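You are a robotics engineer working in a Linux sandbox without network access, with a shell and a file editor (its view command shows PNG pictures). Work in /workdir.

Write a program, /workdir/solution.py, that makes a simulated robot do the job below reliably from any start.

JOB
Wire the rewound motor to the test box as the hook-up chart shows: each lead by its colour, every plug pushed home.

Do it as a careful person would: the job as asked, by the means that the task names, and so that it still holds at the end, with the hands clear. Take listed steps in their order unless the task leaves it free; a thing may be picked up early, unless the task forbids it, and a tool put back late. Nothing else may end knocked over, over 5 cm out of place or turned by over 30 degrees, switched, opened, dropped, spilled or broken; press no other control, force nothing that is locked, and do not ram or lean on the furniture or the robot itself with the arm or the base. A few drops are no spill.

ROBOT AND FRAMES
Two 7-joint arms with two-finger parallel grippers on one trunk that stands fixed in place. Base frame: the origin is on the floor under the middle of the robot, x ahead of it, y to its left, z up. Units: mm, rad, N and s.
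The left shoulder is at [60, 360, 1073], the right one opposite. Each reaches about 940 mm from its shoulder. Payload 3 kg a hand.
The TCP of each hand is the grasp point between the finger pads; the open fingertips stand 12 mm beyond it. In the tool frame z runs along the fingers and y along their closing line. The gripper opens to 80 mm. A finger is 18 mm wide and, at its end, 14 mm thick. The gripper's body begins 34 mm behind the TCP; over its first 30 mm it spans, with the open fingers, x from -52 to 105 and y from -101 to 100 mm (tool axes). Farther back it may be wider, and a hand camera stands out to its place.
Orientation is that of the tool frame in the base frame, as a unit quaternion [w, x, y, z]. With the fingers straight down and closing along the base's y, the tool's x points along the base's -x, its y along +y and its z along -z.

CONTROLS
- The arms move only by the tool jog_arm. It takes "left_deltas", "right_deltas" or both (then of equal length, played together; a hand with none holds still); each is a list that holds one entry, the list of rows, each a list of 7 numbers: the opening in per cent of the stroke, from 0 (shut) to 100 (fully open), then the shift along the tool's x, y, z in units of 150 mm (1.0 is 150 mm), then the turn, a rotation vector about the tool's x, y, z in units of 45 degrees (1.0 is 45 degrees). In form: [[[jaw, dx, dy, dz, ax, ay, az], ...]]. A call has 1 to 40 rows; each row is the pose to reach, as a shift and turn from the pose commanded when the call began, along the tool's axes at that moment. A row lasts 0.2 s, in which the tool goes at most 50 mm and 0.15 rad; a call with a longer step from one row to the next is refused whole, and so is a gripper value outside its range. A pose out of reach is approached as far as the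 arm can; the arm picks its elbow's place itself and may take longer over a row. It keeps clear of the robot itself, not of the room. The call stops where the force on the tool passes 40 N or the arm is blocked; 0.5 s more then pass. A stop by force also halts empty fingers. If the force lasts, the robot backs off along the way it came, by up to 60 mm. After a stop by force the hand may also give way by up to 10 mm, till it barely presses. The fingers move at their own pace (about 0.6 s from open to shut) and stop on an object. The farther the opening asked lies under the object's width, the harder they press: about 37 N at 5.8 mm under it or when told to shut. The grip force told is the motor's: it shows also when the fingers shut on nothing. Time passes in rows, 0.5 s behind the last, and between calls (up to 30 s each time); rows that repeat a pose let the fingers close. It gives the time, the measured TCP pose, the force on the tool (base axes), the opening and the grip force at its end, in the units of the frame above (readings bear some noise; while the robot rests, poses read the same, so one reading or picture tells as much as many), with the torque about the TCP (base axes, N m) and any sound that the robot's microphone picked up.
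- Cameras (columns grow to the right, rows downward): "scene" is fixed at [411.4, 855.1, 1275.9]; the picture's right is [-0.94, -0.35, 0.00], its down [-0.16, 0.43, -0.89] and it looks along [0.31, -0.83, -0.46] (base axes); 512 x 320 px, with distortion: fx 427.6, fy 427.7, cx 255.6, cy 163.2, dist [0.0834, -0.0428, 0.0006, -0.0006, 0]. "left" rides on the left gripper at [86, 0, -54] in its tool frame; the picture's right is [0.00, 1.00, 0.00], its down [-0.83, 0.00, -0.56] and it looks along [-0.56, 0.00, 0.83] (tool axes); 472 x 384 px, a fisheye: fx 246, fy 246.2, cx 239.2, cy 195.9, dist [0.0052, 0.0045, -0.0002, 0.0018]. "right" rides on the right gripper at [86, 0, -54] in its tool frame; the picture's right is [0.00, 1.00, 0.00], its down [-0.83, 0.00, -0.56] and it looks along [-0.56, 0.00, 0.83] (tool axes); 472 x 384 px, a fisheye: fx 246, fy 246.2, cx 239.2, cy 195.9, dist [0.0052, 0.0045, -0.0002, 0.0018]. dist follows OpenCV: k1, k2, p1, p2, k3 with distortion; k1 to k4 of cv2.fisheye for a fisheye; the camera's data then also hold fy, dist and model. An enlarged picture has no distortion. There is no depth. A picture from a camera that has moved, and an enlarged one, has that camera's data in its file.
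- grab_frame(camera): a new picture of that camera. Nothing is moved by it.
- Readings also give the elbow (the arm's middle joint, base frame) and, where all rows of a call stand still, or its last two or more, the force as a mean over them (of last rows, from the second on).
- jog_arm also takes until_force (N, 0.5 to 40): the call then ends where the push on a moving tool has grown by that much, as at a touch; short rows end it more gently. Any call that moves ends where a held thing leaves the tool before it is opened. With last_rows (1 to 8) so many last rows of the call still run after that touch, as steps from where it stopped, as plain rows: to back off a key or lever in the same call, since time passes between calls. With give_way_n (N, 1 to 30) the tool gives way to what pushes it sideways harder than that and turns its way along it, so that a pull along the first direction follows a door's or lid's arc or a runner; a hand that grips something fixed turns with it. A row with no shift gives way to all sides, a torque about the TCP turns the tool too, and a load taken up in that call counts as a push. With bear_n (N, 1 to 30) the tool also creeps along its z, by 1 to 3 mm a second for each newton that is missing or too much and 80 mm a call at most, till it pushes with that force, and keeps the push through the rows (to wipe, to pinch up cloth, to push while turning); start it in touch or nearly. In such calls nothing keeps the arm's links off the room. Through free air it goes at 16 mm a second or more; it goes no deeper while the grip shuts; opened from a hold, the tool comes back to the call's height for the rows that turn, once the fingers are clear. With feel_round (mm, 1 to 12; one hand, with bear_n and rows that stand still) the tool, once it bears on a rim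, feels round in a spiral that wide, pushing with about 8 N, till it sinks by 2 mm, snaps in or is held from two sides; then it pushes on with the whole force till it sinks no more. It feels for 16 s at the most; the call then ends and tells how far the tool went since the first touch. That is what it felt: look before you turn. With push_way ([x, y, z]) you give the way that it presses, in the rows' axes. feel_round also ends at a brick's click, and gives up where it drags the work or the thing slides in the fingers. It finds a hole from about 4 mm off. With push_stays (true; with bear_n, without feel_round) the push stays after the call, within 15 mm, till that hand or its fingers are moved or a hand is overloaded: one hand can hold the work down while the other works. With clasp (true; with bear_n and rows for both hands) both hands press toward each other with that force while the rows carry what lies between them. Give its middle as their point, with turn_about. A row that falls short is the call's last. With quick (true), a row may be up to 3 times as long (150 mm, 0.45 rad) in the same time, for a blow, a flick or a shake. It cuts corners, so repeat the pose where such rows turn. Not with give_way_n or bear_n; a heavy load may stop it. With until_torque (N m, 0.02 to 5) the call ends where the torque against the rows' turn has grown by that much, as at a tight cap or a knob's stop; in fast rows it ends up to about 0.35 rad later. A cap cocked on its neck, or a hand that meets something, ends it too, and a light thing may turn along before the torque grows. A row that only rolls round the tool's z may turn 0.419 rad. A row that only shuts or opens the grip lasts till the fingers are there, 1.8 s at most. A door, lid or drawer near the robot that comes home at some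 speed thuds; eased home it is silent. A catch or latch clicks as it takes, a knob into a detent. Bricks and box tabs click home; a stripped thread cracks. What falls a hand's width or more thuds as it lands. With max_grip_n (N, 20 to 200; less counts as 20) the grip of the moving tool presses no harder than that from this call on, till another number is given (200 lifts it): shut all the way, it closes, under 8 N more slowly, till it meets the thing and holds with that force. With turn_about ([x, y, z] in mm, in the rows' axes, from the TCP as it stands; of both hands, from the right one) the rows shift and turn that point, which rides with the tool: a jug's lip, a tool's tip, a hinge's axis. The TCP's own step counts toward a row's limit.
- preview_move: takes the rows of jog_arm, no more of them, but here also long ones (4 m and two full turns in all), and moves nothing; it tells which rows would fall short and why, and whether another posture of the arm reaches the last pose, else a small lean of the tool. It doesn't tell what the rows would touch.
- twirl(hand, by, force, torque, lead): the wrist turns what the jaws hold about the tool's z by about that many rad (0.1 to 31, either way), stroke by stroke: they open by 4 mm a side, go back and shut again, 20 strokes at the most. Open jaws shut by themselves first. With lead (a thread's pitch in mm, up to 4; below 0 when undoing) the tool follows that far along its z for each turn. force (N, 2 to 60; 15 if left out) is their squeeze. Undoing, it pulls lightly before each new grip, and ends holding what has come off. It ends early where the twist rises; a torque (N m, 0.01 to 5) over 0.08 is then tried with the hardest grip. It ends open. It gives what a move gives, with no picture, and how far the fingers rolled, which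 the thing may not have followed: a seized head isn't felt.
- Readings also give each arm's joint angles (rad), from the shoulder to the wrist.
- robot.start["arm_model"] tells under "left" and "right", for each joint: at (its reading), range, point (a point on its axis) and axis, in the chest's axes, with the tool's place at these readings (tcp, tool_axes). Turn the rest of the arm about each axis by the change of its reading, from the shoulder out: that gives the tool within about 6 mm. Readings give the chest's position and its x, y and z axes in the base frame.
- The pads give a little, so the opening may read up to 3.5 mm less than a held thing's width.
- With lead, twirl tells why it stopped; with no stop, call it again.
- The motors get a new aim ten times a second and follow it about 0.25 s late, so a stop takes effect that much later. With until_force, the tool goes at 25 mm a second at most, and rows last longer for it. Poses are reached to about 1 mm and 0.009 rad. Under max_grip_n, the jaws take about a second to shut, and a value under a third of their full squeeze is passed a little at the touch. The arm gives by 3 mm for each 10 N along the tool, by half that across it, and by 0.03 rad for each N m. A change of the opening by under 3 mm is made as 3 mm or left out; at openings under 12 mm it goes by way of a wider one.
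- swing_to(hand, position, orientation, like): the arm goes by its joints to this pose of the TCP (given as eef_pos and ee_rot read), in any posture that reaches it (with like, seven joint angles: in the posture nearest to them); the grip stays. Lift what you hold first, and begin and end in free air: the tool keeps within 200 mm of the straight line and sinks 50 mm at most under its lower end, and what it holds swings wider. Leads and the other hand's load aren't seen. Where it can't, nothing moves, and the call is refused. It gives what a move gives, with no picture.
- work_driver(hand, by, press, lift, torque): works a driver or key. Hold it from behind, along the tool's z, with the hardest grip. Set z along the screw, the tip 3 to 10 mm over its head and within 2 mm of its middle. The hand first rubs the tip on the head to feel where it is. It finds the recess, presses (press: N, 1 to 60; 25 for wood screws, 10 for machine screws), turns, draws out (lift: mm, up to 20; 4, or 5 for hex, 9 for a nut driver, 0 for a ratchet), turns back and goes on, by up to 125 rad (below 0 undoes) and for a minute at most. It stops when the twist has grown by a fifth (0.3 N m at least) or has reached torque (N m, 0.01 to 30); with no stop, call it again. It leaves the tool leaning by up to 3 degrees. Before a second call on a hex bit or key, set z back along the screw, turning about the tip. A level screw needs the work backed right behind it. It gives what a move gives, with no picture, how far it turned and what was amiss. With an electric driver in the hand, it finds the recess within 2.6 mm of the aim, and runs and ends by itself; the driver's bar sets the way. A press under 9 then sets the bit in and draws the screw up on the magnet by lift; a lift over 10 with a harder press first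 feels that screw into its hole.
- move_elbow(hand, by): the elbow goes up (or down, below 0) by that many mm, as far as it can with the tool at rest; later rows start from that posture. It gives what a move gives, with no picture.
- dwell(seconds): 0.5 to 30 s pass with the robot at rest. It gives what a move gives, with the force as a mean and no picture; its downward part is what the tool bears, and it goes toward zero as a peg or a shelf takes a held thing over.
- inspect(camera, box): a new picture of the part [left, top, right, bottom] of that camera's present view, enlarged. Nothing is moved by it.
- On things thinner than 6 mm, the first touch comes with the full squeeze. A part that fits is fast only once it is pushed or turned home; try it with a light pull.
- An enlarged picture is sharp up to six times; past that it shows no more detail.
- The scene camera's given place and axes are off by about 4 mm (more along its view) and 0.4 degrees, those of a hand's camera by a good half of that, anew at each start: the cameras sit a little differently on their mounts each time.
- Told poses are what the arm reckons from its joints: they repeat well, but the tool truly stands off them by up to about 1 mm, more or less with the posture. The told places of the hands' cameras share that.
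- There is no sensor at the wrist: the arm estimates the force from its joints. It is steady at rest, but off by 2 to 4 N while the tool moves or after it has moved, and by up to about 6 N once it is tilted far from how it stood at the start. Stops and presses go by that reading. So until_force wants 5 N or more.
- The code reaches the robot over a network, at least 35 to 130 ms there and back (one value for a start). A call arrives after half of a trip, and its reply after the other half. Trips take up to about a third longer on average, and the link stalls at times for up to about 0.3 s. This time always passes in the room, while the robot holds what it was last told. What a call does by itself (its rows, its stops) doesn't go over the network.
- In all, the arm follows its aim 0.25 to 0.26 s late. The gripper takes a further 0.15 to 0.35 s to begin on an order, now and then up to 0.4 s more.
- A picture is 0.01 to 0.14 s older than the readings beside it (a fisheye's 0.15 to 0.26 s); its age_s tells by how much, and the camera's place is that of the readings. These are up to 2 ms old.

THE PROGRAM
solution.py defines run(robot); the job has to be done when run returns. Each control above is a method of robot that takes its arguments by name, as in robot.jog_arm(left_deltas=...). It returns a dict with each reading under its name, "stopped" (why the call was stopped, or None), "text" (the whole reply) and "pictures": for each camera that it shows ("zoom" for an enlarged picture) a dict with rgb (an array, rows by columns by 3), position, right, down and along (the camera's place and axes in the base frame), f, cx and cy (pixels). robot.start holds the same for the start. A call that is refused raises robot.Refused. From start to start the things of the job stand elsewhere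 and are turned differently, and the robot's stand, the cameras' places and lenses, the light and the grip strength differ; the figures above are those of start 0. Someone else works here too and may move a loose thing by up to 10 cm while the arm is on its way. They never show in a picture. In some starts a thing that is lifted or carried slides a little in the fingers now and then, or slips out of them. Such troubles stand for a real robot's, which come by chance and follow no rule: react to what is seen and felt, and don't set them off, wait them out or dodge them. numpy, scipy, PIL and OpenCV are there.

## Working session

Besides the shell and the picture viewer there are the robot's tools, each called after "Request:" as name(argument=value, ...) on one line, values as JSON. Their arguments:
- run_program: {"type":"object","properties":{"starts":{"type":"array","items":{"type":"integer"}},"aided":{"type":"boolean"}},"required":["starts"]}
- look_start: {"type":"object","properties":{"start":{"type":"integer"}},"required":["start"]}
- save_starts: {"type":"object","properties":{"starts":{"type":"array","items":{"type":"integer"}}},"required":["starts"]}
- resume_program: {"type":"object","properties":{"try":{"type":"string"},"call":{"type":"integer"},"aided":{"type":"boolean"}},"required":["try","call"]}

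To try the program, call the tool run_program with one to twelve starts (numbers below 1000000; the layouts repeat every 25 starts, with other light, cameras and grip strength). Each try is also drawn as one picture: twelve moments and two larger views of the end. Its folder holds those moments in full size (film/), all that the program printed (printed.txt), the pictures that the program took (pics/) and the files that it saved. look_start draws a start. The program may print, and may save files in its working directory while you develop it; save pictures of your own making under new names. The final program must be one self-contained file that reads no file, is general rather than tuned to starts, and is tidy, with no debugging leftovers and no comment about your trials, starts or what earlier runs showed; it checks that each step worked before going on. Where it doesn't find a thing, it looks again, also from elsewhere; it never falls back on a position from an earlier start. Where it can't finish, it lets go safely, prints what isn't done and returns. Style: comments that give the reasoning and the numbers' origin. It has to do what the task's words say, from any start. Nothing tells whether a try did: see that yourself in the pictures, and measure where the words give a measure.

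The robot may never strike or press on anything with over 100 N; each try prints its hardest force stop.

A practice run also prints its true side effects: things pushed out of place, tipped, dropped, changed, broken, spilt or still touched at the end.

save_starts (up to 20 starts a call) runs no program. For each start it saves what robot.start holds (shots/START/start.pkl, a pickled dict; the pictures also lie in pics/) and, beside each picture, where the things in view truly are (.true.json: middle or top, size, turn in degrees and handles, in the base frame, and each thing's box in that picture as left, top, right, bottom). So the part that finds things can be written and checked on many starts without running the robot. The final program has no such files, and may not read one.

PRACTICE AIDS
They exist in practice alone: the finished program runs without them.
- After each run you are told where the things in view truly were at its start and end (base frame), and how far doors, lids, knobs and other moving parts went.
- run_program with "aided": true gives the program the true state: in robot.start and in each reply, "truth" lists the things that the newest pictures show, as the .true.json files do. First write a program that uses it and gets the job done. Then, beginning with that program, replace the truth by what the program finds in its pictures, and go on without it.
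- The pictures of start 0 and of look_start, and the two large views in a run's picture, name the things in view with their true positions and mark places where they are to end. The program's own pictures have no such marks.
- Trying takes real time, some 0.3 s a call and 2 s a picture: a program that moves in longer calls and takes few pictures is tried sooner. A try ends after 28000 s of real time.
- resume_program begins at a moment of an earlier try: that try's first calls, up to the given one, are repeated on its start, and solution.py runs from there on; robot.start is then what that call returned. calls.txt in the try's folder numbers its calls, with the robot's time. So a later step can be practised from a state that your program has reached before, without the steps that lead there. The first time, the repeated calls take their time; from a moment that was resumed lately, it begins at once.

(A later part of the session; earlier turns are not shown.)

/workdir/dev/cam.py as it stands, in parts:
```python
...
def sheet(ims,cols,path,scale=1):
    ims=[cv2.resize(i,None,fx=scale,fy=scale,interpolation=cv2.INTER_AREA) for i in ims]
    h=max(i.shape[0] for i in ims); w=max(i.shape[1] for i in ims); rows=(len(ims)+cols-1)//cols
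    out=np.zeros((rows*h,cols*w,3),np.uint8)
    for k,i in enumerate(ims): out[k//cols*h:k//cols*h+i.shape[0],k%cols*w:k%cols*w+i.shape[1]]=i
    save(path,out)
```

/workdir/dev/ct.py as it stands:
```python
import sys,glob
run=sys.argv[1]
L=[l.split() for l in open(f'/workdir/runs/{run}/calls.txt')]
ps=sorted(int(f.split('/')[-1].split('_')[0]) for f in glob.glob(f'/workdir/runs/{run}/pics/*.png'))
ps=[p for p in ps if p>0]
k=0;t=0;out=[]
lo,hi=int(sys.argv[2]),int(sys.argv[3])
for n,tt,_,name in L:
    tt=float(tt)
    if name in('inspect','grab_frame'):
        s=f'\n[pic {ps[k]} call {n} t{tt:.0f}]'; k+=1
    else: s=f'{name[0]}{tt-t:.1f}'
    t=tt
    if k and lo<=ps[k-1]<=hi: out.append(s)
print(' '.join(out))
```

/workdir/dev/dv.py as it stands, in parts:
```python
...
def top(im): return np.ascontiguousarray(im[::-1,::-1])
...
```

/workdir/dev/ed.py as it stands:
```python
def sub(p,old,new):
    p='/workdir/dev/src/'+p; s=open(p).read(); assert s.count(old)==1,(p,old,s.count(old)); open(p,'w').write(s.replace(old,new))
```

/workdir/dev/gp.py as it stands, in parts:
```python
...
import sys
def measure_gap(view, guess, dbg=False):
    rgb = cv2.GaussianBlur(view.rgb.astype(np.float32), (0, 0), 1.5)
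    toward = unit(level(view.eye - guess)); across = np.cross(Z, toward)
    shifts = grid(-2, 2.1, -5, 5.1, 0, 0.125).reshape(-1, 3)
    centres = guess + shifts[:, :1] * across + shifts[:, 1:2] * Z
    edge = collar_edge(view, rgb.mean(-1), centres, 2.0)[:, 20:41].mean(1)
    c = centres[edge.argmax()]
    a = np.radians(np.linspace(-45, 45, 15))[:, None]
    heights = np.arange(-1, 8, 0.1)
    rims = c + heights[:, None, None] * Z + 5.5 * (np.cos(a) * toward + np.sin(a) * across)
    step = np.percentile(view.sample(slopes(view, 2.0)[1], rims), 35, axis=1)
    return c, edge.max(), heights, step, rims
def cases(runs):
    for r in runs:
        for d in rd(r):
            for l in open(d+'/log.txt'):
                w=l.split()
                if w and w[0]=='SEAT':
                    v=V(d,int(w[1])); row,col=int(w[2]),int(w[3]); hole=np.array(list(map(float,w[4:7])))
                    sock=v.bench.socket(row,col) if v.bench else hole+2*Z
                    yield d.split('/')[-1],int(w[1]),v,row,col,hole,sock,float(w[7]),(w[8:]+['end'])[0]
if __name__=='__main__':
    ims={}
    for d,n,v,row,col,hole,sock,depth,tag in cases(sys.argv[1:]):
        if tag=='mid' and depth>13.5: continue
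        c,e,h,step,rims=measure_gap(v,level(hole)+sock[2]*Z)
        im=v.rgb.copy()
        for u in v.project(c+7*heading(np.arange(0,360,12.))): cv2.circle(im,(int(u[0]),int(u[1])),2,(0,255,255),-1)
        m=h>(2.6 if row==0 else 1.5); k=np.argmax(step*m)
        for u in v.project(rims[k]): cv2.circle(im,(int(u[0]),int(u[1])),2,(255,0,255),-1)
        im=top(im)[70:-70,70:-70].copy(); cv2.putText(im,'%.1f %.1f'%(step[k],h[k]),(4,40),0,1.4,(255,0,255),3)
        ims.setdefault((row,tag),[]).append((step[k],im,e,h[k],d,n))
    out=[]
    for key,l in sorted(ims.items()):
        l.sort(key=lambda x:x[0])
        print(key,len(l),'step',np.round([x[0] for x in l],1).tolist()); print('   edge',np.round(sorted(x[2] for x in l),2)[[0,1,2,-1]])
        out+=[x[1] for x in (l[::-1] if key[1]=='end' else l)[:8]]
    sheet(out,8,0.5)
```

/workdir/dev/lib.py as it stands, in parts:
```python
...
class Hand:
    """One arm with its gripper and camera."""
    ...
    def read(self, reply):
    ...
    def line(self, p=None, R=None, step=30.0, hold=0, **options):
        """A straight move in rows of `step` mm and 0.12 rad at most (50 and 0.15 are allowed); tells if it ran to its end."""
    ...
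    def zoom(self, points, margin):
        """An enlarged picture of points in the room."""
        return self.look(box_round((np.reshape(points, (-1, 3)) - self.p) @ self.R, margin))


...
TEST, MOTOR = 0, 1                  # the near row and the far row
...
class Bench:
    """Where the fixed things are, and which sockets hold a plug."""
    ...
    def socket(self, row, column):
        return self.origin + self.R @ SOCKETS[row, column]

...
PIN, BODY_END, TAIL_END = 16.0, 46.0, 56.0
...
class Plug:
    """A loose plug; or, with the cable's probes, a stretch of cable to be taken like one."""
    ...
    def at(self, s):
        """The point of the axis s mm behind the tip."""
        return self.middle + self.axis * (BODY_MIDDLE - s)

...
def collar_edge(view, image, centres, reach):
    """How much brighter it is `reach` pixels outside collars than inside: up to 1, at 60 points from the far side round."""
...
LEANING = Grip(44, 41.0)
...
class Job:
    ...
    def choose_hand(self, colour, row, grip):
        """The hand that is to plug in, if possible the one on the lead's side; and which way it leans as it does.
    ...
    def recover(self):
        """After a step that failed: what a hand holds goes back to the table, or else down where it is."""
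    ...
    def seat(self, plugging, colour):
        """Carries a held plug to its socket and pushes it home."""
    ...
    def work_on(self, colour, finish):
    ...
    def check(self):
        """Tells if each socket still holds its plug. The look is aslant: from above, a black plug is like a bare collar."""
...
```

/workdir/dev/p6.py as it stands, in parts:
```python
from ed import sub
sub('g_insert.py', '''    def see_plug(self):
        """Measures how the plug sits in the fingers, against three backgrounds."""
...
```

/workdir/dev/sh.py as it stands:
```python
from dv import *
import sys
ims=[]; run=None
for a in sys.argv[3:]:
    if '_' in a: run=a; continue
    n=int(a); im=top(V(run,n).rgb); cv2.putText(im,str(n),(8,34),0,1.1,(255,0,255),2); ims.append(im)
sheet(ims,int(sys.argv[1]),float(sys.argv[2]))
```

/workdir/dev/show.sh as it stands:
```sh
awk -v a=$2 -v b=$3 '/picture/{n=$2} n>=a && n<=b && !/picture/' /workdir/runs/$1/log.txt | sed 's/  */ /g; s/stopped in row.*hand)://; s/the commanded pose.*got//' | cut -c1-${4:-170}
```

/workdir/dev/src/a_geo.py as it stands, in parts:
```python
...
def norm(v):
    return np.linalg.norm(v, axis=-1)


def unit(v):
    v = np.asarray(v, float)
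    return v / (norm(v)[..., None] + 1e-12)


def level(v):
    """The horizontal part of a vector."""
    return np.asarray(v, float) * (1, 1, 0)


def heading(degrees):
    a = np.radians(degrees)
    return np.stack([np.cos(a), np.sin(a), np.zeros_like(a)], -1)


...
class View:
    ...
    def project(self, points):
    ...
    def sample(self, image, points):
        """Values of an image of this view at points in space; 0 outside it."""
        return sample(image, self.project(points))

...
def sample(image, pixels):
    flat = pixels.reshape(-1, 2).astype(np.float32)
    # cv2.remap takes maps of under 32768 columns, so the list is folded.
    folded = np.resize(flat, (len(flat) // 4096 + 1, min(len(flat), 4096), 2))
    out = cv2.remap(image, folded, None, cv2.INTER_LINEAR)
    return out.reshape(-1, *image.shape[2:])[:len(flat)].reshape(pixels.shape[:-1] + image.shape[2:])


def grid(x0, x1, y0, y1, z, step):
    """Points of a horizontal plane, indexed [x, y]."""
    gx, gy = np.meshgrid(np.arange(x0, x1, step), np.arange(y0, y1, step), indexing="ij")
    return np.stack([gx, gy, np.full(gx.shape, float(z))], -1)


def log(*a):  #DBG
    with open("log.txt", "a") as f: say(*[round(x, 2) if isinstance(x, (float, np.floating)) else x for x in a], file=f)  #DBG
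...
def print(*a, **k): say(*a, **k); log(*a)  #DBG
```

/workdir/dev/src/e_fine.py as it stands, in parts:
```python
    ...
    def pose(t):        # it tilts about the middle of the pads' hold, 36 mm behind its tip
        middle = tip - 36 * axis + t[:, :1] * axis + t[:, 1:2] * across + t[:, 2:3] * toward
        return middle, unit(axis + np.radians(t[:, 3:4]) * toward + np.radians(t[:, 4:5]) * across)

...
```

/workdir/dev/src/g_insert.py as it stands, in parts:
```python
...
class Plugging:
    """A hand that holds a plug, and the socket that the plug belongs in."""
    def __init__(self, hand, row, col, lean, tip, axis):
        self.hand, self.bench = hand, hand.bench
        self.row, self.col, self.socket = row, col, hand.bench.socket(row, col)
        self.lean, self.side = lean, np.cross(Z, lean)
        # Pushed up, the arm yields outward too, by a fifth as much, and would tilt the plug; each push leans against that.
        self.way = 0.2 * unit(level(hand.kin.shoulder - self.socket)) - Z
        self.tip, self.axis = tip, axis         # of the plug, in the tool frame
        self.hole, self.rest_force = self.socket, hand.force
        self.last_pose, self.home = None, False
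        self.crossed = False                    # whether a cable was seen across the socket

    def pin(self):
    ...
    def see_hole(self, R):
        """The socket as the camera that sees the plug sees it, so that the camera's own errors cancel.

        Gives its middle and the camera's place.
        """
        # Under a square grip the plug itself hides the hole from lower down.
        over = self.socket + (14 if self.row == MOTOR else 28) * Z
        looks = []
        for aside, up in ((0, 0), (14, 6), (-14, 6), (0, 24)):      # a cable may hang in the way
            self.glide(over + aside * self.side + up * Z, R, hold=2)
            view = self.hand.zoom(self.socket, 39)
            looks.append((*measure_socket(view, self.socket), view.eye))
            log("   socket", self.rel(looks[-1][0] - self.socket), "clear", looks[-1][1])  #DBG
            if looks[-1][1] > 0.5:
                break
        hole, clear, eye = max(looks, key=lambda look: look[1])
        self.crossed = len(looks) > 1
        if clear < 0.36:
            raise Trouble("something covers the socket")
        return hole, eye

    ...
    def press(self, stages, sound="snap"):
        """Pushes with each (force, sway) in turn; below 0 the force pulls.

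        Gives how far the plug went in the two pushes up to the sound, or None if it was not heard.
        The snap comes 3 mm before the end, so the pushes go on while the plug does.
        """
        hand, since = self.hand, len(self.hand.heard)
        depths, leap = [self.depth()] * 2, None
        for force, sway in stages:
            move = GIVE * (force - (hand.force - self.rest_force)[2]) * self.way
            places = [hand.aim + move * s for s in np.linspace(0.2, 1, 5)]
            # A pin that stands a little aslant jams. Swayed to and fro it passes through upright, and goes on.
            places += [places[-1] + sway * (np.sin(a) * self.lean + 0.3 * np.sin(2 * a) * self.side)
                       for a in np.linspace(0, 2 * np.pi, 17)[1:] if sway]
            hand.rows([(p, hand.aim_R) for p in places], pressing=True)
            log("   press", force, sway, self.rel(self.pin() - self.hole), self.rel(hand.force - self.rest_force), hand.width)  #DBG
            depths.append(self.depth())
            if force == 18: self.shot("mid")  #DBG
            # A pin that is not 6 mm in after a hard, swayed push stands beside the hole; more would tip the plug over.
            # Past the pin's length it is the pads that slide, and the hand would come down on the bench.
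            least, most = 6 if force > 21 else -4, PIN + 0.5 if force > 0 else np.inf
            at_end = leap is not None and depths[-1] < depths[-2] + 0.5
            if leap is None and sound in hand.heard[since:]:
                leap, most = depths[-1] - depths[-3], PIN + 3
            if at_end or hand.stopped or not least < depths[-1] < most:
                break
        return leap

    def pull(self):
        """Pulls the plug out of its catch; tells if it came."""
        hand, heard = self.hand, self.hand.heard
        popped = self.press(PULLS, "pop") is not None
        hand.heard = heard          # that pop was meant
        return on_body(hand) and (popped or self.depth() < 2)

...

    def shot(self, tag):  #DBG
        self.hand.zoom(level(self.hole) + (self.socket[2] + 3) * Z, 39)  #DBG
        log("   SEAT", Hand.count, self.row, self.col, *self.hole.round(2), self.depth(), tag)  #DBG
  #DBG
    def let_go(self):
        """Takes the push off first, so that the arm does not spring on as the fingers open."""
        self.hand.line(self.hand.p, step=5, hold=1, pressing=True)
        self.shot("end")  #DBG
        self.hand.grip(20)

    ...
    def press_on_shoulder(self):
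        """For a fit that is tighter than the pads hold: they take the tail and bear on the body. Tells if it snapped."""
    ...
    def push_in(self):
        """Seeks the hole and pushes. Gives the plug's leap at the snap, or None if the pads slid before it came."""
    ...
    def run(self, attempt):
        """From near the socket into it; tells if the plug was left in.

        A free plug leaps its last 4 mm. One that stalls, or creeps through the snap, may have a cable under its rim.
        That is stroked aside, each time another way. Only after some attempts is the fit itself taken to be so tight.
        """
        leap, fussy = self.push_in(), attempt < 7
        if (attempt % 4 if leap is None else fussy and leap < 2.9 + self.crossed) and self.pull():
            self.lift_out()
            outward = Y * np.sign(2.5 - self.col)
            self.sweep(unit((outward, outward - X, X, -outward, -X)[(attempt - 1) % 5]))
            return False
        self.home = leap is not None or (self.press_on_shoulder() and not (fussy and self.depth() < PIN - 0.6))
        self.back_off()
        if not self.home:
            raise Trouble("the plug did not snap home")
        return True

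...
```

View /workdir/dev/m1.png

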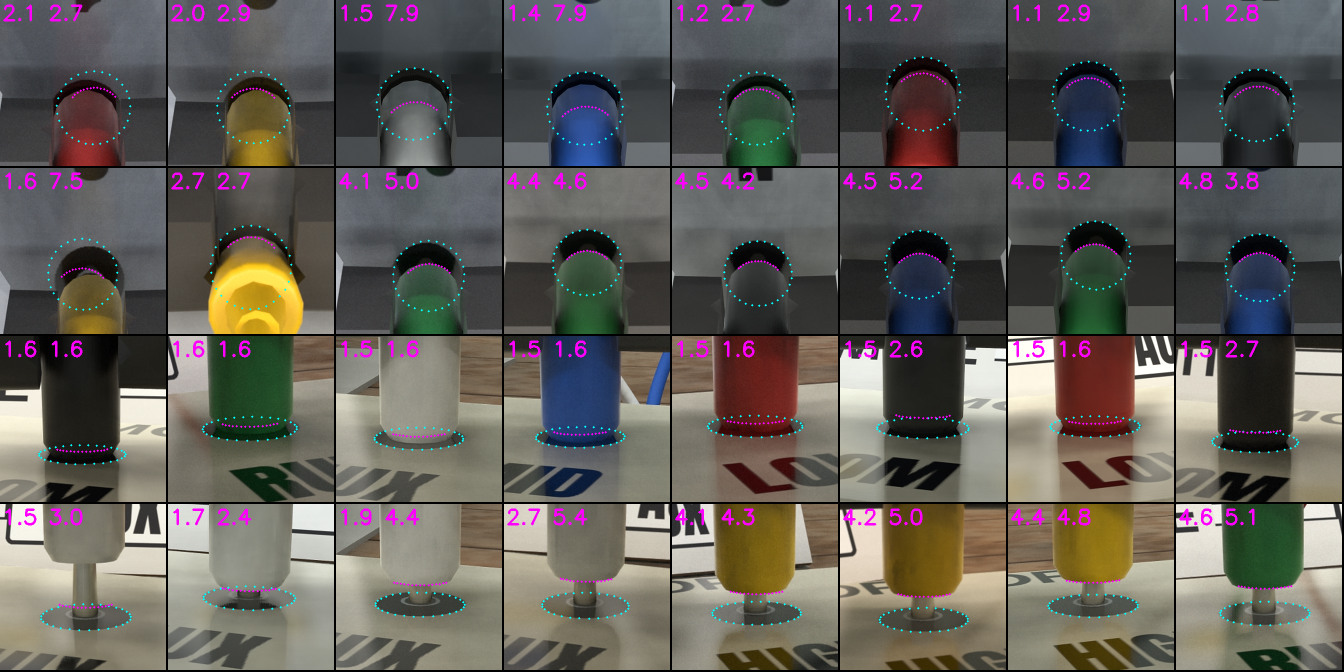

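```bash
cd /workdir/dev; python3 - <<'E'
s=open('gp.py').read()
i=s.index('def measure_gap'); j=s.index('def cases')
s=s[:i]+'''def measure_gap(view, guess):
    toward = unit(level(view.eye - guess))
    across = np.cross(Z, toward)
    centres = guess + grid(-2, 2.1, -5, 5.1, 0, 0.125).reshape(-1, 3) @ (across, Z, toward)
    image = cv2.GaussianBlur(np.sqrt(view.rgb.astype(np.float32)), (0, 0), 2.0)
    edge = collar_edge(view, 30 * image.mean(-1), centres, 2.0)[:, 18:43].mean(1)
    c = centres[edge.argmax()]
    low = 1.2 + 0.8 * (view.eye - guess)[2] / norm(level(view.eye - guess))
    a = np.radians(np.linspace(-45, 45, 15))[:, None]
    rims = c + (low + np.arange(0, 3.5, 0.25)[:, None, None]) * Z + 5.5 * (np.cos(a) * toward + np.sin(a) * across)
    col = np.stack([view.sample(np.ascontiguousarray(image[..., k]), rims) for k in range(3)], -1)
    return c, edge.max(), np.median(norm(np.ptp(col, axis=0))), rims
'''+s[j:]
i=s.index("if __name__")
s=s[:i]+'''if __name__=='__main__':
    ims={}
    for d,n,v,row,col,hole,sock,depth,tag in cases(sys.argv[1:]):
        if d.startswith('077'): tag='mid'; depth=13
        if tag=='mid' and depth>14.5: continue
        c,e,val,rims=measure_gap(v,level(hole)+sock[2]*Z)
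        im=v.rgb.copy()
        for u in v.project(c+7*heading(np.arange(0,360,12.))): cv2.circle(im,(int(u[0]),int(u[1])),2,(0,255,255),-1)
        for u in v.project(rims[[0,-1]].reshape(-1,3)): cv2.circle(im,(int(u[0]),int(u[1])),2,(255,0,255),-1)
        im=top(cv2.getRectSubPix(im,(300,300),tuple(map(float,v.project(c+4*Z))))); cv2.putText(im,'%.1f %.1f'%(val,depth),(4,40),0,1.4,(255,0,255),3)
        ims.setdefault((row,tag),[]).append((float(val),im,e,d,n))
    out=[]
    for key,l in sorted(ims.items()):
        l.sort(key=lambda x:x[0])
        print(key,len(l),' '.join('%.1f'%x[0] for x in l)); print('   edge',np.round(sorted(x[2] for x in l),2)[[0,1,2,-1]])
        out+=[x[1] for x in (l[::-1] if key[1]=='end' else l)[:8]]
    sheet(out,8,0.5)
'''
open('gp.py','w').write(s)
E
python3 gp.py 076 077 078; grep -n "^def sample" -A8 src/a_geo.py; grep -n "^def grid" -A4 src/*.py
```

```text
(0, 'end') 48 0.2 0.2 0.2 0.2 0.3 0.3 0.3 0.3 0.3 0.3 0.3 0.3 0.3 0.3 0.3 0.3 0.4 0.4 0.4 0.4 0.4 0.4 0.4 0.4 0.4 0.4 0.5 0.5 0.5 0.5 0.5 0.5 0.5 0.5 0.5 0.5 0.5 0.6 0.6 0.6 0.6 0.6 0.6 0.7 0.8 5.5 8.6 9.2
   edge [0.21 0.27 0.33 0.96]
(0, 'mid') 22 0.2 1.7 2.4 3.6 7.5 8.3 9.3 9.3 9.5 9.7 10.5 10.5 10.6 10.8 10.8 11.1 11.3 11.5 11.7 11.8 11.9 12.0
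   edge [0.21 0.65 0.69 0.96]
(1, 'end') 48 0.6 0.8 0.8 0.9 0.9 0.9 0.9 0.9 0.9 1.0 1.0 1.0 1.0 1.0 1.0 1.1 1.1 1.1 1.1 1.1 1.1 1.1 1.1 1.1 1.1 1.1 1.1 1.1 1.1 1.1 1.1 1.1 1.1 1.1 1.2 1.2 1.2 1.2 1.3 1.3 1.3 1.3 1.3 1.3 1.5 1.5 1.5 1.5
   edge [0.47 0.48 0.6  0.92]
(1, 'mid') 19 0.3 1.9 3.6 4.0 4.2 4.2 4.3 5.0 5.2 5.7 5.9 6.3 6.6 6.6 6.9 7.0 7.6 8.8 8.8
   edge [0.48 0.51 0.56 0.9 ]
205:def sample(image, pixels):
206-    flat = pixels.reshape(-1, 2).astype(np.float32)
207-    # cv2.remap takes maps of under 32768 columns, so the list is folded.
208-    folded = np.resize(flat, (len(flat) // 4096 + 1, min(len(flat), 4096), 2))
209-    out = cv2.remap(image, folded, None, cv2.INTER_LINEAR)
210-    return out.reshape(-1, *image.shape[2:])[:len(flat)].reshape(pixels.shape[:-1] + image.shape[2:])
211-
212-
213-def grid(x0, x1, y0, y1, z, step):
src/a_geo.py:213:def grid(x0, x1, y0, y1, z, step):
src/a_geo.py-214-    """Points of a horizontal plane, indexed [x, y]."""
src/a_geo.py-215-    gx, gy = np.meshgrid(np.arange(x0, x1, step), np.arange(y0, y1, step), indexing="ij")
src/a_geo.py-216-    return np.stack([gx, gy, np.full(gx.shape, float(z))], -1)
src/a_geo.py-217-
```

View /workdir/dev/m1.png

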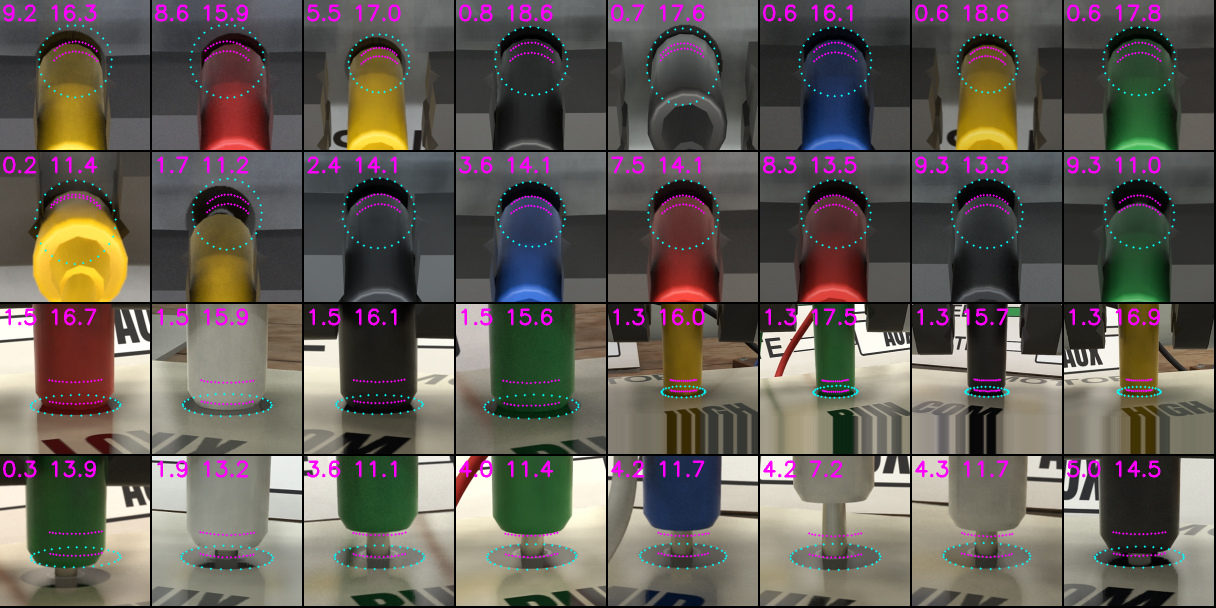

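```bash
cd /workdir/dev; python3 - <<'E'
s=open('gp.py').read()
i=s.index('def measure_gap'); j=s.index('def cases')
s=s[:i]+'''def measure_gap(view, guess):
    toward = unit(level(view.eye - guess))
    across = np.cross(Z, toward)
    up = np.cross(unit(view.eye - guess), across)
    centres = guess + grid(-2, 2.1, -3, 3.1, 0, 0.125).reshape(-1, 3) @ (across, up, toward)
    image = cv2.GaussianBlur(np.sqrt(view.rgb.astype(np.float32)), (0, 0), 2.0)
    edge = collar_edge(view, 15 * image.mean(-1), centres, 2.0)[:, 15:46].mean(1)
    c = centres[np.argmax(edge - 0.02 * norm(centres - guess) ** 2)]
    low = 1.2 + 1.0 * (view.eye - guess)[2] / norm(level(view.eye - guess))
    a = np.radians(np.linspace(-45, 45, 15))[:, None]
    rims = c + (low + np.arange(0, 3.5, 0.25)[:, None, None]) * Z + 5.5 * (np.cos(a) * toward + np.sin(a) * across)
    measure_gap.off=((c-guess)@across,(c-guess)@up)
    return c, edge.max(), np.median(norm(np.ptp(view.sample(image, rims), axis=0))), rims
'''+s[j:]
s=s.replace("measure_gap(v,level(hole)+sock[2]*Z)","measure_gap(v,hole+(d[:3]=='077')*np.array([3,0,2.5]))").replace("(float(val),im,e,d,n)","(float(val),im,e,d,n,measure_gap.off)").replace("        out+=","        print('   off',np.percentile([x[5] for x in l],[0,5,50,95,100],axis=0).T.round(1).tolist())\n        out+=")
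open('gp.py','w').write(s)
E
python3 gp.py 076 077 078
```

```text
(0, 'end') 48 0.2 0.2 0.2 0.2 0.2 0.2 0.2 0.3 0.3 0.3 0.3 0.3 0.3 0.3 0.3 0.3 0.3 0.3 0.3 0.3 0.3 0.3 0.3 0.3 0.3 0.3 0.3 0.4 0.4 0.4 0.4 0.4 0.4 0.4 0.4 0.4 0.4 0.4 0.4 0.5 0.5 0.5 0.5 0.5 0.5 0.5 0.5 0.7
   edge [0.33 0.36 0.4  0.72]
   off [[-0.6, -0.4, -0.0, 0.4, 0.7], [-0.7, -0.7, -0.1, 0.2, 0.4]]
(0, 'mid') 22 0.3 0.6 0.8 1.7 4.2 4.9 7.1 7.9 8.0 9.7 9.8 10.1 10.2 10.4 10.8 10.9 11.0 11.1 11.1 11.3 11.5 12.0
   edge [0.34 0.5  0.51 0.69]
   off [[-0.6, -0.5, 0.1, 0.5, 0.5], [-0.9, -0.7, -0.3, 0.1, 0.4]]
(1, 'end') 48 0.7 0.7 0.7 0.8 0.8 0.8 0.8 0.8 0.8 0.9 0.9 0.9 0.9 0.9 0.9 0.9 0.9 0.9 1.0 1.0 1.0 1.0 1.0 1.0 1.0 1.0 1.0 1.0 1.0 1.0 1.0 1.1 1.1 1.1 1.1 1.1 1.1 1.2 1.2 1.2 1.2 1.2 1.2 1.2 1.2 1.3 1.4 1.4
   edge [0.24 0.25 0.32 0.67]
   off [[-0.9, -0.5, -0.1, 0.3, 0.4], [-0.6, -0.5, 0.1, 0.9, 1.0]]
(1, 'mid') 19 1.9 3.7 4.1 4.2 4.2 4.3 4.9 5.2 5.8 5.9 6.0 6.2 6.6 6.7 6.9 6.9 7.5 8.6 8.9
   edge [0.26 0.32 0.34 0.61]
   off [[-0.4, -0.3, -0.0, 0.4, 0.4], [-0.5, -0.4, 0.1, 0.8, 0.9]]
```

View /workdir/dev/m1.png

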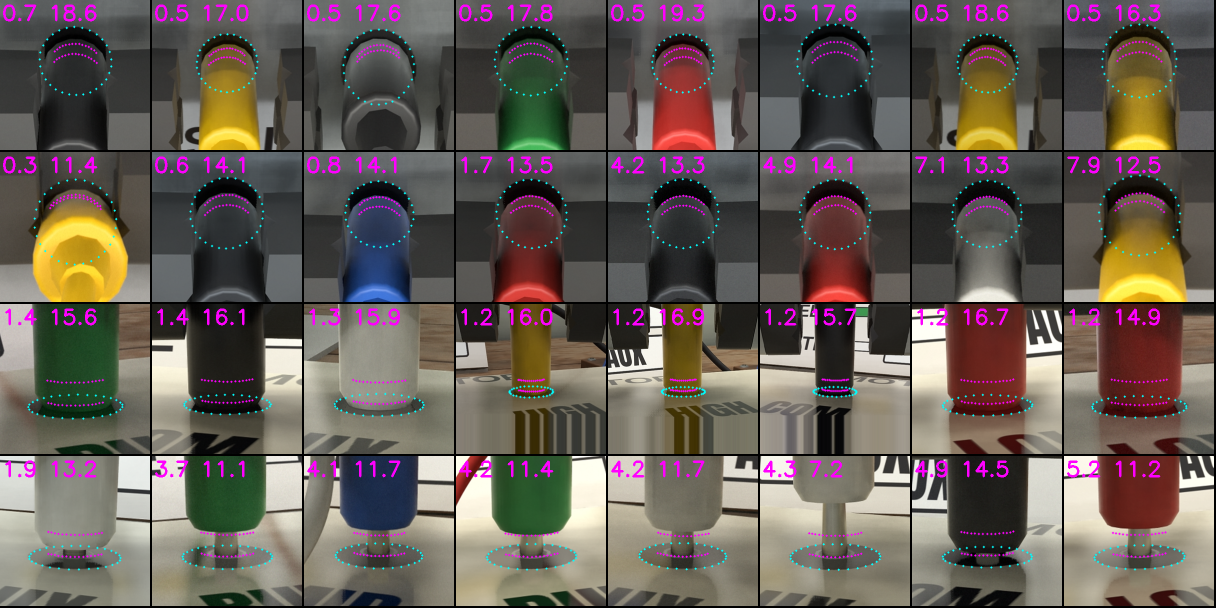

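```bash
cd /workdir/dev; sed -i 's/np.median(norm(np.ptp/np.mean(norm(np.ptp/' gp.py; python3 gp.py 076 077 078 | grep -v "^ " | awk '{print $1,$2,$3,":",$4,$5,$6,$7,$8,$9,"...",$(NF-2),$(NF-1),$NF}'; cat e33.py; python3 ct.py 072_start13 349 368
```

```text
(0, 'end') 48 : 0.2 0.2 0.2 0.2 0.3 0.3 ... 0.5 0.5 0.6
(0, 'mid') 22 : 0.3 0.6 0.8 1.9 3.8 4.8 ... 11.3 11.3 11.7
(1, 'end') 48 : 0.7 0.7 0.8 0.8 0.8 0.8 ... 1.3 1.3 1.5
(1, 'mid') 19 : 3.9 4.0 4.3 4.3 4.4 4.5 ... 8.3 8.5 8.8


def run(robot):
    job = Job(robot)
    job.left.jaw = 24
    b = job.bench = job.right.bench = job.left.bench = Bench(np.array([698.9, -98.56, 758.8]), -0.09)
    taken = (b.map[..., 0] > 950) & (np.abs(b.map[..., 1] - 12) < 130)
    b.chart = 4 * ndimage.distance_transform_edt(~taken).astype(np.float32) - 6
    b.plugged[1, 2] = True
    job.columns = dict(red=(0,1), blue=(1,5), yellow=(2,3), black=(3,2), green=(4,0), white=(5,4))
    job.sides = dict(red=1, yellow=1, green=1, blue=-1, black=-1, white=-1)
    class P: home = True
    job.pluggings["black", 1] = P, None
    job.last_seen["yellow"] = np.array([694., -98, 764])
    job.last_seen["black"] = np.array([763., -299, 724])
    job.scan(b.origin + (70, 260, -40))
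    real = job.choose_hand
    def choose(colour, row, grip):
        if row == TEST: return real(colour, row, grip)
        hand = job.right
        for yaw in (-19, -10, 0, 10, 19):
            lean = heading(180 + yaw)
            R = upright(grip.axis, lean)
            p = b.socket(row, 3) + (grip.reach - 6) * Z + 9 * lean
            ok = fits(b, p, R, 12, 0, (row, 3)), hand.posture(p, R, spare=25)
            log(yaw, ok)
            if ok[0] and ok[1] is not None: return hand, lean
    job.choose_hand = choose
    job.work_on("yellow", True)
    job.work_on("black", True)
    job.check()

[pic 349 call 305 t577] j1.1 j2.3 j1.6 j8.8 j7.4 j1.3 s2.0 s1.8 j4.8 j3.5 j3.0 
[pic 362 call 317 t615] j0.9 j0.8 
[pic 365 call 320 t617] j1.1 j0.9 
[pic 368 call 323 t619] j1.8 j1.4
```

```bash
cd /workdir/dev; python3 - <<'E'
from ed import sub
s=open('src/e_fine.py').read()
s+='''

def shows_gap(view, hole):
    """Tells if the plug in a hole stands proud of the box: then its body's colour ends short of the collar."""
    sight = view.eye - hole
    toward = unit(level(sight))
    across = np.cross(Z, toward)
    image = cv2.GaussianBlur(np.sqrt(view.rgb.astype(np.float32)), (0, 0), 2.0)
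    # The collar's near half shows, within a millimetre or so of where the hole was found.
    shifts = grid(-2, 2.1, -3, 3.1, 0, 0.125).reshape(-1, 3) @ (across, np.cross(unit(sight), across), toward)
    edge = collar_edge(view, 15 * image.mean(-1), hole + shifts, 2.0)[:, 15:46].mean(1)
    centre = hole + shifts[np.argmax(edge - 0.02 * norm(shifts) ** 2)]
    # A band on the body from just over its chamfer up; from a steep view the rim seems higher.
    heights = 1.2 + sight[2] / (sight @ toward) + np.arange(0, 3.5, 0.25)
    angles = np.radians(np.linspace(-45, 45, 15))[:, None]
    band = centre + heights[:, None, None] * Z + 5.5 * (np.cos(angles) * toward + np.sin(angles) * across)
    # Over that height, shading changes the colour by 1.5 at most, and a gap as wide as a squashed cable by 4 or more.
    return norm(np.ptp(view.sample(image, band), axis=0)).mean() > 2.5
'''
open('src/e_fine.py','w').write(s)
sub('g_insert.py','''    def shot(self, tag):  #DBG
        self.hand.zoom(level(self.hole) + (self.socket[2] + 3) * Z, 39)  #DBG
        log("   SEAT", Hand.count, self.row, self.col, *self.hole.round(2), self.depth(), tag)  #DBG
  #DBG
    def let_go(self):
        """Takes the push off first, so that the arm does not spring on as the fingers open."""
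        self.hand.line(self.hand.p, step=5, hold=1, pressing=True)
        self.shot("end")  #DBG
''','''    def ease(self):
        self.hand.line(self.hand.p, step=5, hold=1, pressing=True)

    def stands_proud(self):
        """Takes the push off, and looks at the plug's foot."""
        self.ease()
        log("   SEAT", Hand.count + 1, self.row, self.col, *self.hole.round(2), self.depth())  #DBG
        return shows_gap(self.hand.zoom(self.hole + 3 * Z, 39), self.hole)

    def let_go(self):
        self.ease()         # or the arm would spring on as the fingers open
''')
sub('g_insert.py','''            if force == 18: self.shot("mid")  #DBG
''','')
sub('g_insert.py','''        self.crossed = False                    # whether a cable was seen across the socket
''','')
sub('g_insert.py','''        self.crossed = len(looks) > 1
''','')
sub('g_insert.py','''        A free plug leaps its last 4 mm. One that stalls, or creeps through the snap, may have a cable under its rim.
        That is stroked aside, each time another way. Only after some attempts is the fit itself taken to be so tight.
        """
        leap, fussy = self.push_in(), attempt < 7
        if (attempt % 4 if leap is None else fussy and leap < 2.9 + self.crossed) and self.pull():
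''','''        A free plug leaps its last 4 mm. One that stalls, creeps through the snap or stands proud may have a cable
        under its rim. That is stroked aside, each time another way. But a tight fit stalls and creeps too, and a
        cable that only hangs in front looks like a gap; so after some attempts one sign alone counts no more.
        """
        leap = self.push_in()
        if leap is None:
            doubt = attempt % 4 > 0
        else:
            proud, crept = self.stands_proud(), leap < 2.9
            doubt = (proud and crept) or (proud and attempt < 7) or (crept and attempt < 3)
            if proud or crept: log("! proud", proud, "crept", crept, "attempt", attempt)  #DBG
        if doubt and self.pull():
''')
sub('g_insert.py','''        self.home = leap is not None or (self.press_on_shoulder() and not (fussy and self.depth() < PIN - 0.6))
''','''        self.home = (self.press_on_shoulder() and not self.stands_proud()) if leap is None else not (doubt and proud)
''')
E
cat > e41.py <<'E'


def run(robot):
    job = Job(robot)
    job.right.jaw = 0
    b = job.bench = job.right.bench = job.left.bench = Bench(np.array([648, 50.0, 759]), 0.0)
    taken = (b.map[..., 0] > 890) & (np.abs(b.map[..., 1] - 130) < 150)
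    b.chart = 4 * ndimage.distance_transform_edt(~taken).astype(np.float32) - 6
    job.columns = dict(red=(0,1), blue=(1,5), yellow=(2,3), black=(3,2), green=(4,0), white=(5,4))
    job.sides = dict(red=1, yellow=1, green=1, blue=-1, black=-1, white=-1)
    class P: home = True
    for c, r in (("black", 0), ("black", 1), ("yellow", 0), ("yellow", 1), ("red", 1)):
        job.pluggings[c, r] = P, None
        b.plugged[r, job.columns[c][r]] = True
    job.last_seen["white"] = np.array([690., -250, 724])
    hand, lean = job.choose_hand("white", MOTOR, LEANING)
    g = LEANING
    plug = Plug("white", np.array([760., -200, b.table + 6]), X)
    p, R = g.pose(plug, b.table)
    tip = ((plug.at(g.reach) - p) @ R + g.reach * g.axis) * (1, 0, 1)
    plugging = Plugging(hand, MOTOR, 4, lean, tip, g.axis)
    job.way_back[hand] = partial(job.draw_out, hand, "white", LEANING)
    job.pluggings["white", MOTOR] = plugging, job.way_back[hand]
    real, first = job.carry, [True]
    def carry(pl, c):
        if first: first.pop()
        else: real(pl, c)
    job.carry = carry
    try:
        job.seat(plugging, "white")
    except Trouble as t:
        print(t); job.recover()
    job.work_on("white", False)
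    job.check()
E
python3 build.py e41.py
```

```text
1902 lines
```

Request:
resume_program(try="072_start13", call=316)

```text
start 13: the program ran to its end; ended at 760 s after 82 calls; force stops 0; side effects: none; picture: runs/079_start13/film.png
truly, at the start (base frame, mm): red test lead middle [583.0, 354.0, 722.0]; red plug middle [549.0, 254.0, 726.0], turned -1.0 degrees; red plug middle [593.0, 249.0, 726.0], turned 161.0 degrees; blue test lead middle [597.0, -288.0, 724.0]; blue plug middle [551.0, -187.0, 726.0], turned 15.0 degrees; blue plug middle [597.0, -188.0, 726.0], turned -166.0 degrees; yellow test lead middle [695.0, 356.0, 722.0]; yellow plug middle [654.0, 259.0, 726.0], turned -7.0 degrees; yellow plug middle [697.0, 251.0, 726.0], turned 161.0 degrees; black test lead middle [662.0, -286.0, 723.0]; black plug middle [648.0, -187.0, 726.0], turned 176.0 degrees; black plug middle [690.0, -180.0, 726.0], turned 173.0 degrees; green test lead middle [832.0, 403.0, 722.0]; green plug middle [768.0, 319.0, 726.0], turned -20.0 degrees; green plug middle [808.0, 300.0, 726.0], turned 148.0 degrees; white test lead middle [820.0, -293.0, 723.0]
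truly, at the end (base frame, mm): red test lead middle [789.0, 160.0, 757.0]; red plug middle [762.0, 110.0, 772.0], turned 152.0 degrees; red plug middle [690.0, 265.0, 726.0], turned -140.0 degrees; blue test lead middle [681.0, -226.0, 722.0]; blue plug middle [572.0, -196.0, 726.0], turned -120.0 degrees; blue plug middle [607.0, -164.0, 726.0], turned -120.0 degrees; yellow test lead middle [704.0, 28.0, 852.0]; yellow plug middle [762.0, 30.0, 772.0], turned 157.0 degrees; yellow plug middle [647.0, 70.0, 772.0], turned 1.0 degrees; black test lead middle [742.0, 11.0, 797.0]; black plug middle [647.0, 30.0, 772.0], turned 45.0 degrees; black plug middle [762.0, 70.0, 772.0], turned 10.0 degrees; green test lead middle [832.0, 403.0, 722.0]; green plug middle [768.0, 319.0, 726.0], turned -20.0 degrees; green plug middle [808.0, 300.0, 726.0], turned 148.0 degrees; white test lead middle [733.0, -88.0, 758.0]
```

```bash
cd /workdir/dev; cp solution_v12_final.py ../solution.py; grep -v "picture\|held\|stopped" ../runs/079_start13/log.txt | cut -c1-130; python3 sh.py 6 0.5 079_start13 3 5 6 8 10 11 12 13
```

```text
   socket [0.38 0.42 3.44] clear 0.58
   hole touch [-1.44  0.01 -0.78] tip moved [-0.22  0.26  0.51] tilt [ 0.04  0.   -1.  ] reach 48.0
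   poke 0.0 0 [ 0.67  0.04 -4.15] [-0.47  0.48  5.7 ]
   steepen 9.02
   press 14 0 [ 1.01  0.1  -9.78] [-0.6  0.1  9.4] 11.0
   press 18 0 [  1.13   0.03 -11.06] [-0.62  1.59 16.  ] 11.0
   press 20 1 [  0.88   0.24 -12.06] [ 1.31  1.03 19.2 ] 11.0
   press 22 2 [  1.09   0.23 -13.55] [-0.75  0.89 19.  ] 11.0
   press 24 3 [  1.61  -0.15 -15.83] [-0.92  0.1  19.9 ] 11.2
   press 26 4 [  1.52  -0.15 -18.91] [-1.24 -1.16 19.8 ] 11.2
   DATA right 1 sized [  0.07  -0.14 -19.69] touch [  1.52  -0.15 -18.91] leap None
   press -12 0 [  3.39   0.09 -17.44] [ 0.77 -2.06 -8.6 ] 11.2
   press -17 1 [ 0.72 -0.03 -7.48] [-2.37  0.5   1.4 ] 11.2
   press -21 2 [-1.78  0.43  5.8 ] [0.23 0.66 0.9 ] 11.2
   sweep [ 0. 12.  2.] [  0. -50.   2.]
   socket [ 11.13 -11.7   -3.47] clear 0.24
   socket [0.29 0.55 3.06] clear 0.46
   socket [ 10.54 -10.31  -4.24] clear 0.31
   socket [-0.84  0.38  2.91] clear 0.64
   hole touch [-0.84  0.   -0.87] tip moved [ 0.01  0.6  -0.06] tilt [ 0.03  0.   -1.  ] reach 44.6
    miss [ 0.14 -0.1  -1.18] [-2.95  2.18  6.5 ]
   poke -1.15 0 [-0.13  0.12 -4.12] [-0.71  1.62  3.5 ]
   steepen 0
   press 14 0 [-0.06 -0.03 -8.56] [-1.59  2.13  9.3 ] 11.2
   press 18 0 [  0.64  -0.2  -10.53] [ 3.25  2.69 16.7 ] 11.2
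   press 20 1 [  0.73  -0.24 -11.03] [ 2.01  1.85 16.5 ] 11.2
   press 22 2 [  0.59  -0.2  -12.29] [-0.65  1.81 19.9 ] 11.2
    heard: snap
   press 24 3 [  1.51  -0.17 -16.83] [ 1.75  1.09 18.4 ] 11.2
   press 26 4 [  1.18  -0.1  -17.88] [ 1.47  1.19 21.8 ] 11.2
   DATA right 1 sized [  0.34  -0.09 -18.74] touch [  1.18  -0.1  -17.88] leap 5.8
   SEAT 14 1 4 764.71 -9.82 761.05 17.93
===== white 0 False
search white [ 690. -250.  724.] [<white [ 703.6 -232.8  725. ] yaw -111 dip -0 s 0.89>]
   ready right (<white [ 703.6 -232.8  725. ] yaw -111 dip -0 s 0.89>, <grip -90 skew -15 open 31>)
check [ 1.    1.   -0.13  0.13  1.    1.    0.84 -0.33 -0.04 -0.65 -0.16  0.87] [ 0.84  0.88  0.    0.15  0.91  0.9   0.69 -0.3  -
```

View /workdir/dev/m1.png

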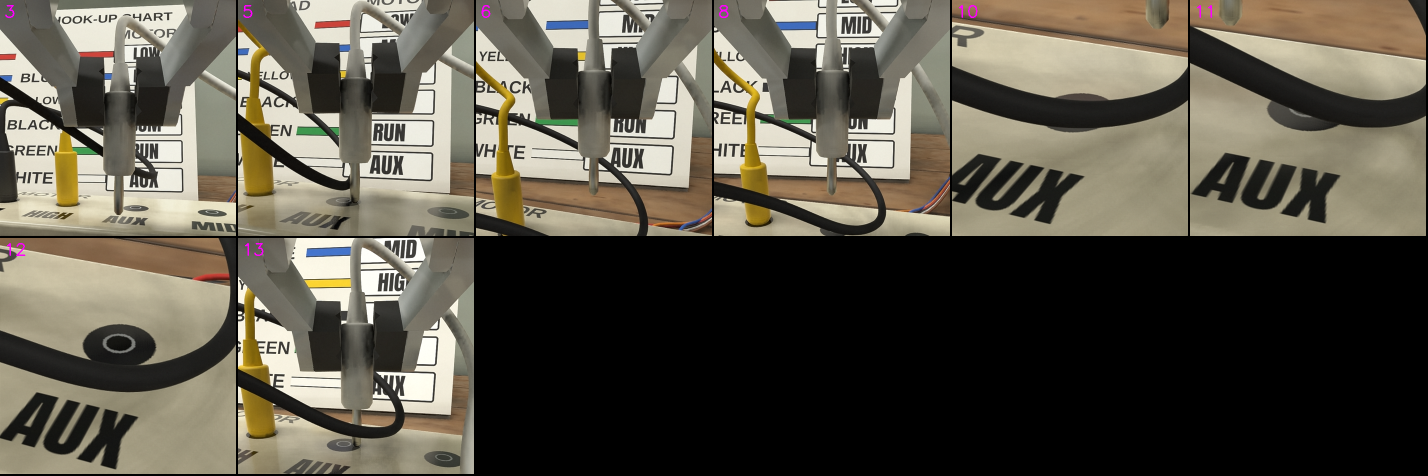

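```bash
cd /workdir/dev; W=420 ./lg2.sh 078_start41 | sed 's/SEAT[^|]*| //g; s/ | s \[[^|]*|/ |/' | head -14 | cut -c1-300
```

```text
frames 14 0.95 | chart [0 2 4 1 3 5] [0 1 2 3 4 5] [1 5 3 2 0 4] 0.88 0.59 0.26 [np.float64(0.95), np.float64(0.69)] | The chart asks for red from test socket 1 to motor socket 2; yellow from test socket 3 to motor socket 4; green from test socket 5 to motor socket 1; blue from test socket 2 to moto
[9] black 1 False | pick right <black [675 -278 724] yaw 86 s 0.84> <grip 44 skew 0 open 26> | rest <black [706 -248 724] yaw -124 s 1.00> way -104 lean 0.0 | IN right clear 0.68 misses 0 press 20 err [2.02 -0.06 -16.14] leap 7.23 reach 40.4 | 
[20] black 0 False | ready right (<black [719 -251 724] yaw -130 s 0.85>, <grip -90 skew 0 open 26>) | 
[22] yellow 1 False | pick left <yellow [696 216 724] yaw -96 s 0.90> <grip 44 skew 0 open 26> | rest <yellow [691 149 724] yaw 128 s 1.00> way 108 lean 0.0 | IN left clear 0.78 misses 0 press 22 err [1.62 -0.22 -16.51] leap 5.72 reach 43.4 | 
[33] yellow 0 False | ready left (<yellow [715 191 724] yaw 109 s 0.83>, <grip -90 skew 15 open 31>) | 
[35] yellow 0 True | pick left <yellow [716 190 724] yaw 111 s 0.79> <grip -90 skew 15 open 31> | IN left clear 0.56 misses 4 press 27 err [0.36 -0.36 -14.72] leap 0.09 reach 26.7 | 
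    [45] ! heard: pop sweep [0. -12. 2.] [0. 50. 2.] | IN left clear 0.48,0.19,0.2,0.78 misses 0 press 24 err [-0.47 0.22 -15.16] leap 3.7 reach 28.8 | 
    [54] ! heard: pop sweep [8.49 -8.49 2.] [-35.36 35.36 2.] | 
    [61] ! With the yellow lead, something covers the socket. (misses 0, clear ['0.24', '0.23', '0.24', '0.29']) 
[61] yellow 0 True | pick left <yellow [683 137 724] yaw 110 s 0.87> <grip -90 skew 0 open 26> | IN left clear 0.63 misses 0 press 24 err [-1.35 0.12 -17.86] leap 4.41 reach 43.3 | 
[73] black 0 True | pick right <black [720 -251 724] yaw -130 s 0.85> <grip -90 skew 0 open 26> | 
    [77] ! With the black lead, something lies under the fingers beside the black plug. 
[77] black 0 True | pick right <black [719 -252 724] yaw -130 s 0.85> <grip -90 skew -15 open 31> | IN right clear 0.65 misses 0 press 24 err [-2.22 0.38 -18.53] leap 4.6 reach 42.7 | 
[88] red 1 False | pick left <red [558 141 724] yaw -105 s 0.97> <grip 44 skew 0 open 26> | rest <red [677 157 724] yaw 140 s 1.00> way 120 lean 0.0 | IN left clear 0.64 misses 0 press 22 err [0.45 -0.21 -16.1] leap 5.41 reach 40.4 | 
```

```bash
cd /workdir/dev; ./show.sh 078_start41 36 46 | cut -c1-150 | head -48; python3 sh.py 5 0.6 079_start13 14 078_start41 36 38 39 40 43 44 45 46 54
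```

```text
search yellow [715.15 191.2 724.6 ] [<yellow [716.2 190.1 724.6] yaw 111 dip -0 s 0.79>]
 pick left <yellow [716.2 190.1 724.6] yaw 111 dip -0 s 0.79> <grip -90 skew 15 open 31>
 close <yellow [714.7 189.8 724.6] yaw 102 dip -0 s 0.87>
 close <yellow [715.2 189.9 724.6] yaw 103 dip -0 s 0.87>
 gripped 11.6 z 2.6 [-0.32 1.1 0.7 1.55 -0.89 0.83 -3.48]
 prior [-38.78 0. 10.08] [-1. 0. 0.]
 held [-15.3 0.67 2.73 -1.14 0.95 0. ] q 2.63 tip [-23.47 -1.25 8.05]
 socket [-2.63 0.71 3.54] clear 0.56
 stopped left [641.8 -35. 785.3]  the force on the tool changed by as much as was asked;  [ 3.3 -2.9 0.4]
 held [ 0.11 0.02 0.29 -0.01 -0.22 0.01] q 2.5 tip [-23.59 -1.13 7.78]
 hole touch [-0.28 0. -0.59] tip moved [ 0.28 0.12 -0.11] tilt [-0. 0. -1.] reach 26.7
 miss [ 0.29 -0.16 -0.24] [ 2.3 -2.5 14.2]
 miss [-0.81 -0.12 0.16] [ 0.4 -2. 13.5]
 miss [ 1.89 -0.25 0.06] [ 0.6 -2.8 9.5]
 miss [-1.81 -0.79 -0.24] [ 2.6 -2.4 9.6]
 poke 2.3 0 [ 4.12 -0.05 -4.68] [ 1.1 -1.6 4.1]
 steepen 12
 press 14 0 [ 0.21 -0.39 -11.23] [-3.9 0.4 12.4] 11.3
 press 18 0 [ 0.55 -0.42 -12.5 ] [-2.4 -1. 17.2] 11.3
 SEAT 45 0 2 649.6 -28.76 761.54 12.5 mid
 press 20 1 [ 0.51 -0.2 -14.42] [-5.5 2.5 16.7] 11.3
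 press 22 2 [ 0.47 -0.32 -14.56] [-3.6 1.5 23. ] 11.3
 press 24 3 [ 0.43 -0.29 -14.65] [-2.6 0.5 25.3] 11.3
 press 26 4 [ 0.43 -0.29 -14.65] [-5.1 2.5 24.5] 11.3
 press 26 5 [ 0.4 -0.35 -14.73] [-4.2 1.8 26.7] 11.3
 heard: snap
 press 27 3 [ 0.4 -0.35 -14.73] [-4.3 2. 26.4] 11.3
 press 27 4 [ 0.36 -0.36 -14.72] [-3.8 1.4 28.5] 11.3
 DATA left 0 sized [ 0.08 -0.36 -15.31] touch [ 0.36 -0.36 -14.72] leap 0.09
 press -12 0 [ 1.71 -0.41 -14.52] [-10.7 3.6 -19.1] 11.3
 press -17 1 [ 1.81 -0.37 -14.42] [-10.5 4.8 -17.6] 11.3
 press -21 2 [ 2.32 -0.52 -13.86] [ -9.8 4.3 -21.4] 11.3
 heard: pop
 press -25 3 [ 1.58 -0.32 -1.5 ] [ 0.1 -2.4 -0.2] 11.3
 press -28 4 [-1.22 2.08 15.9 ] [ 1.3 -1.6 1.2] 11.3
 sweep [ 0. -12. 2.] [ 0. 50. 2.]
```

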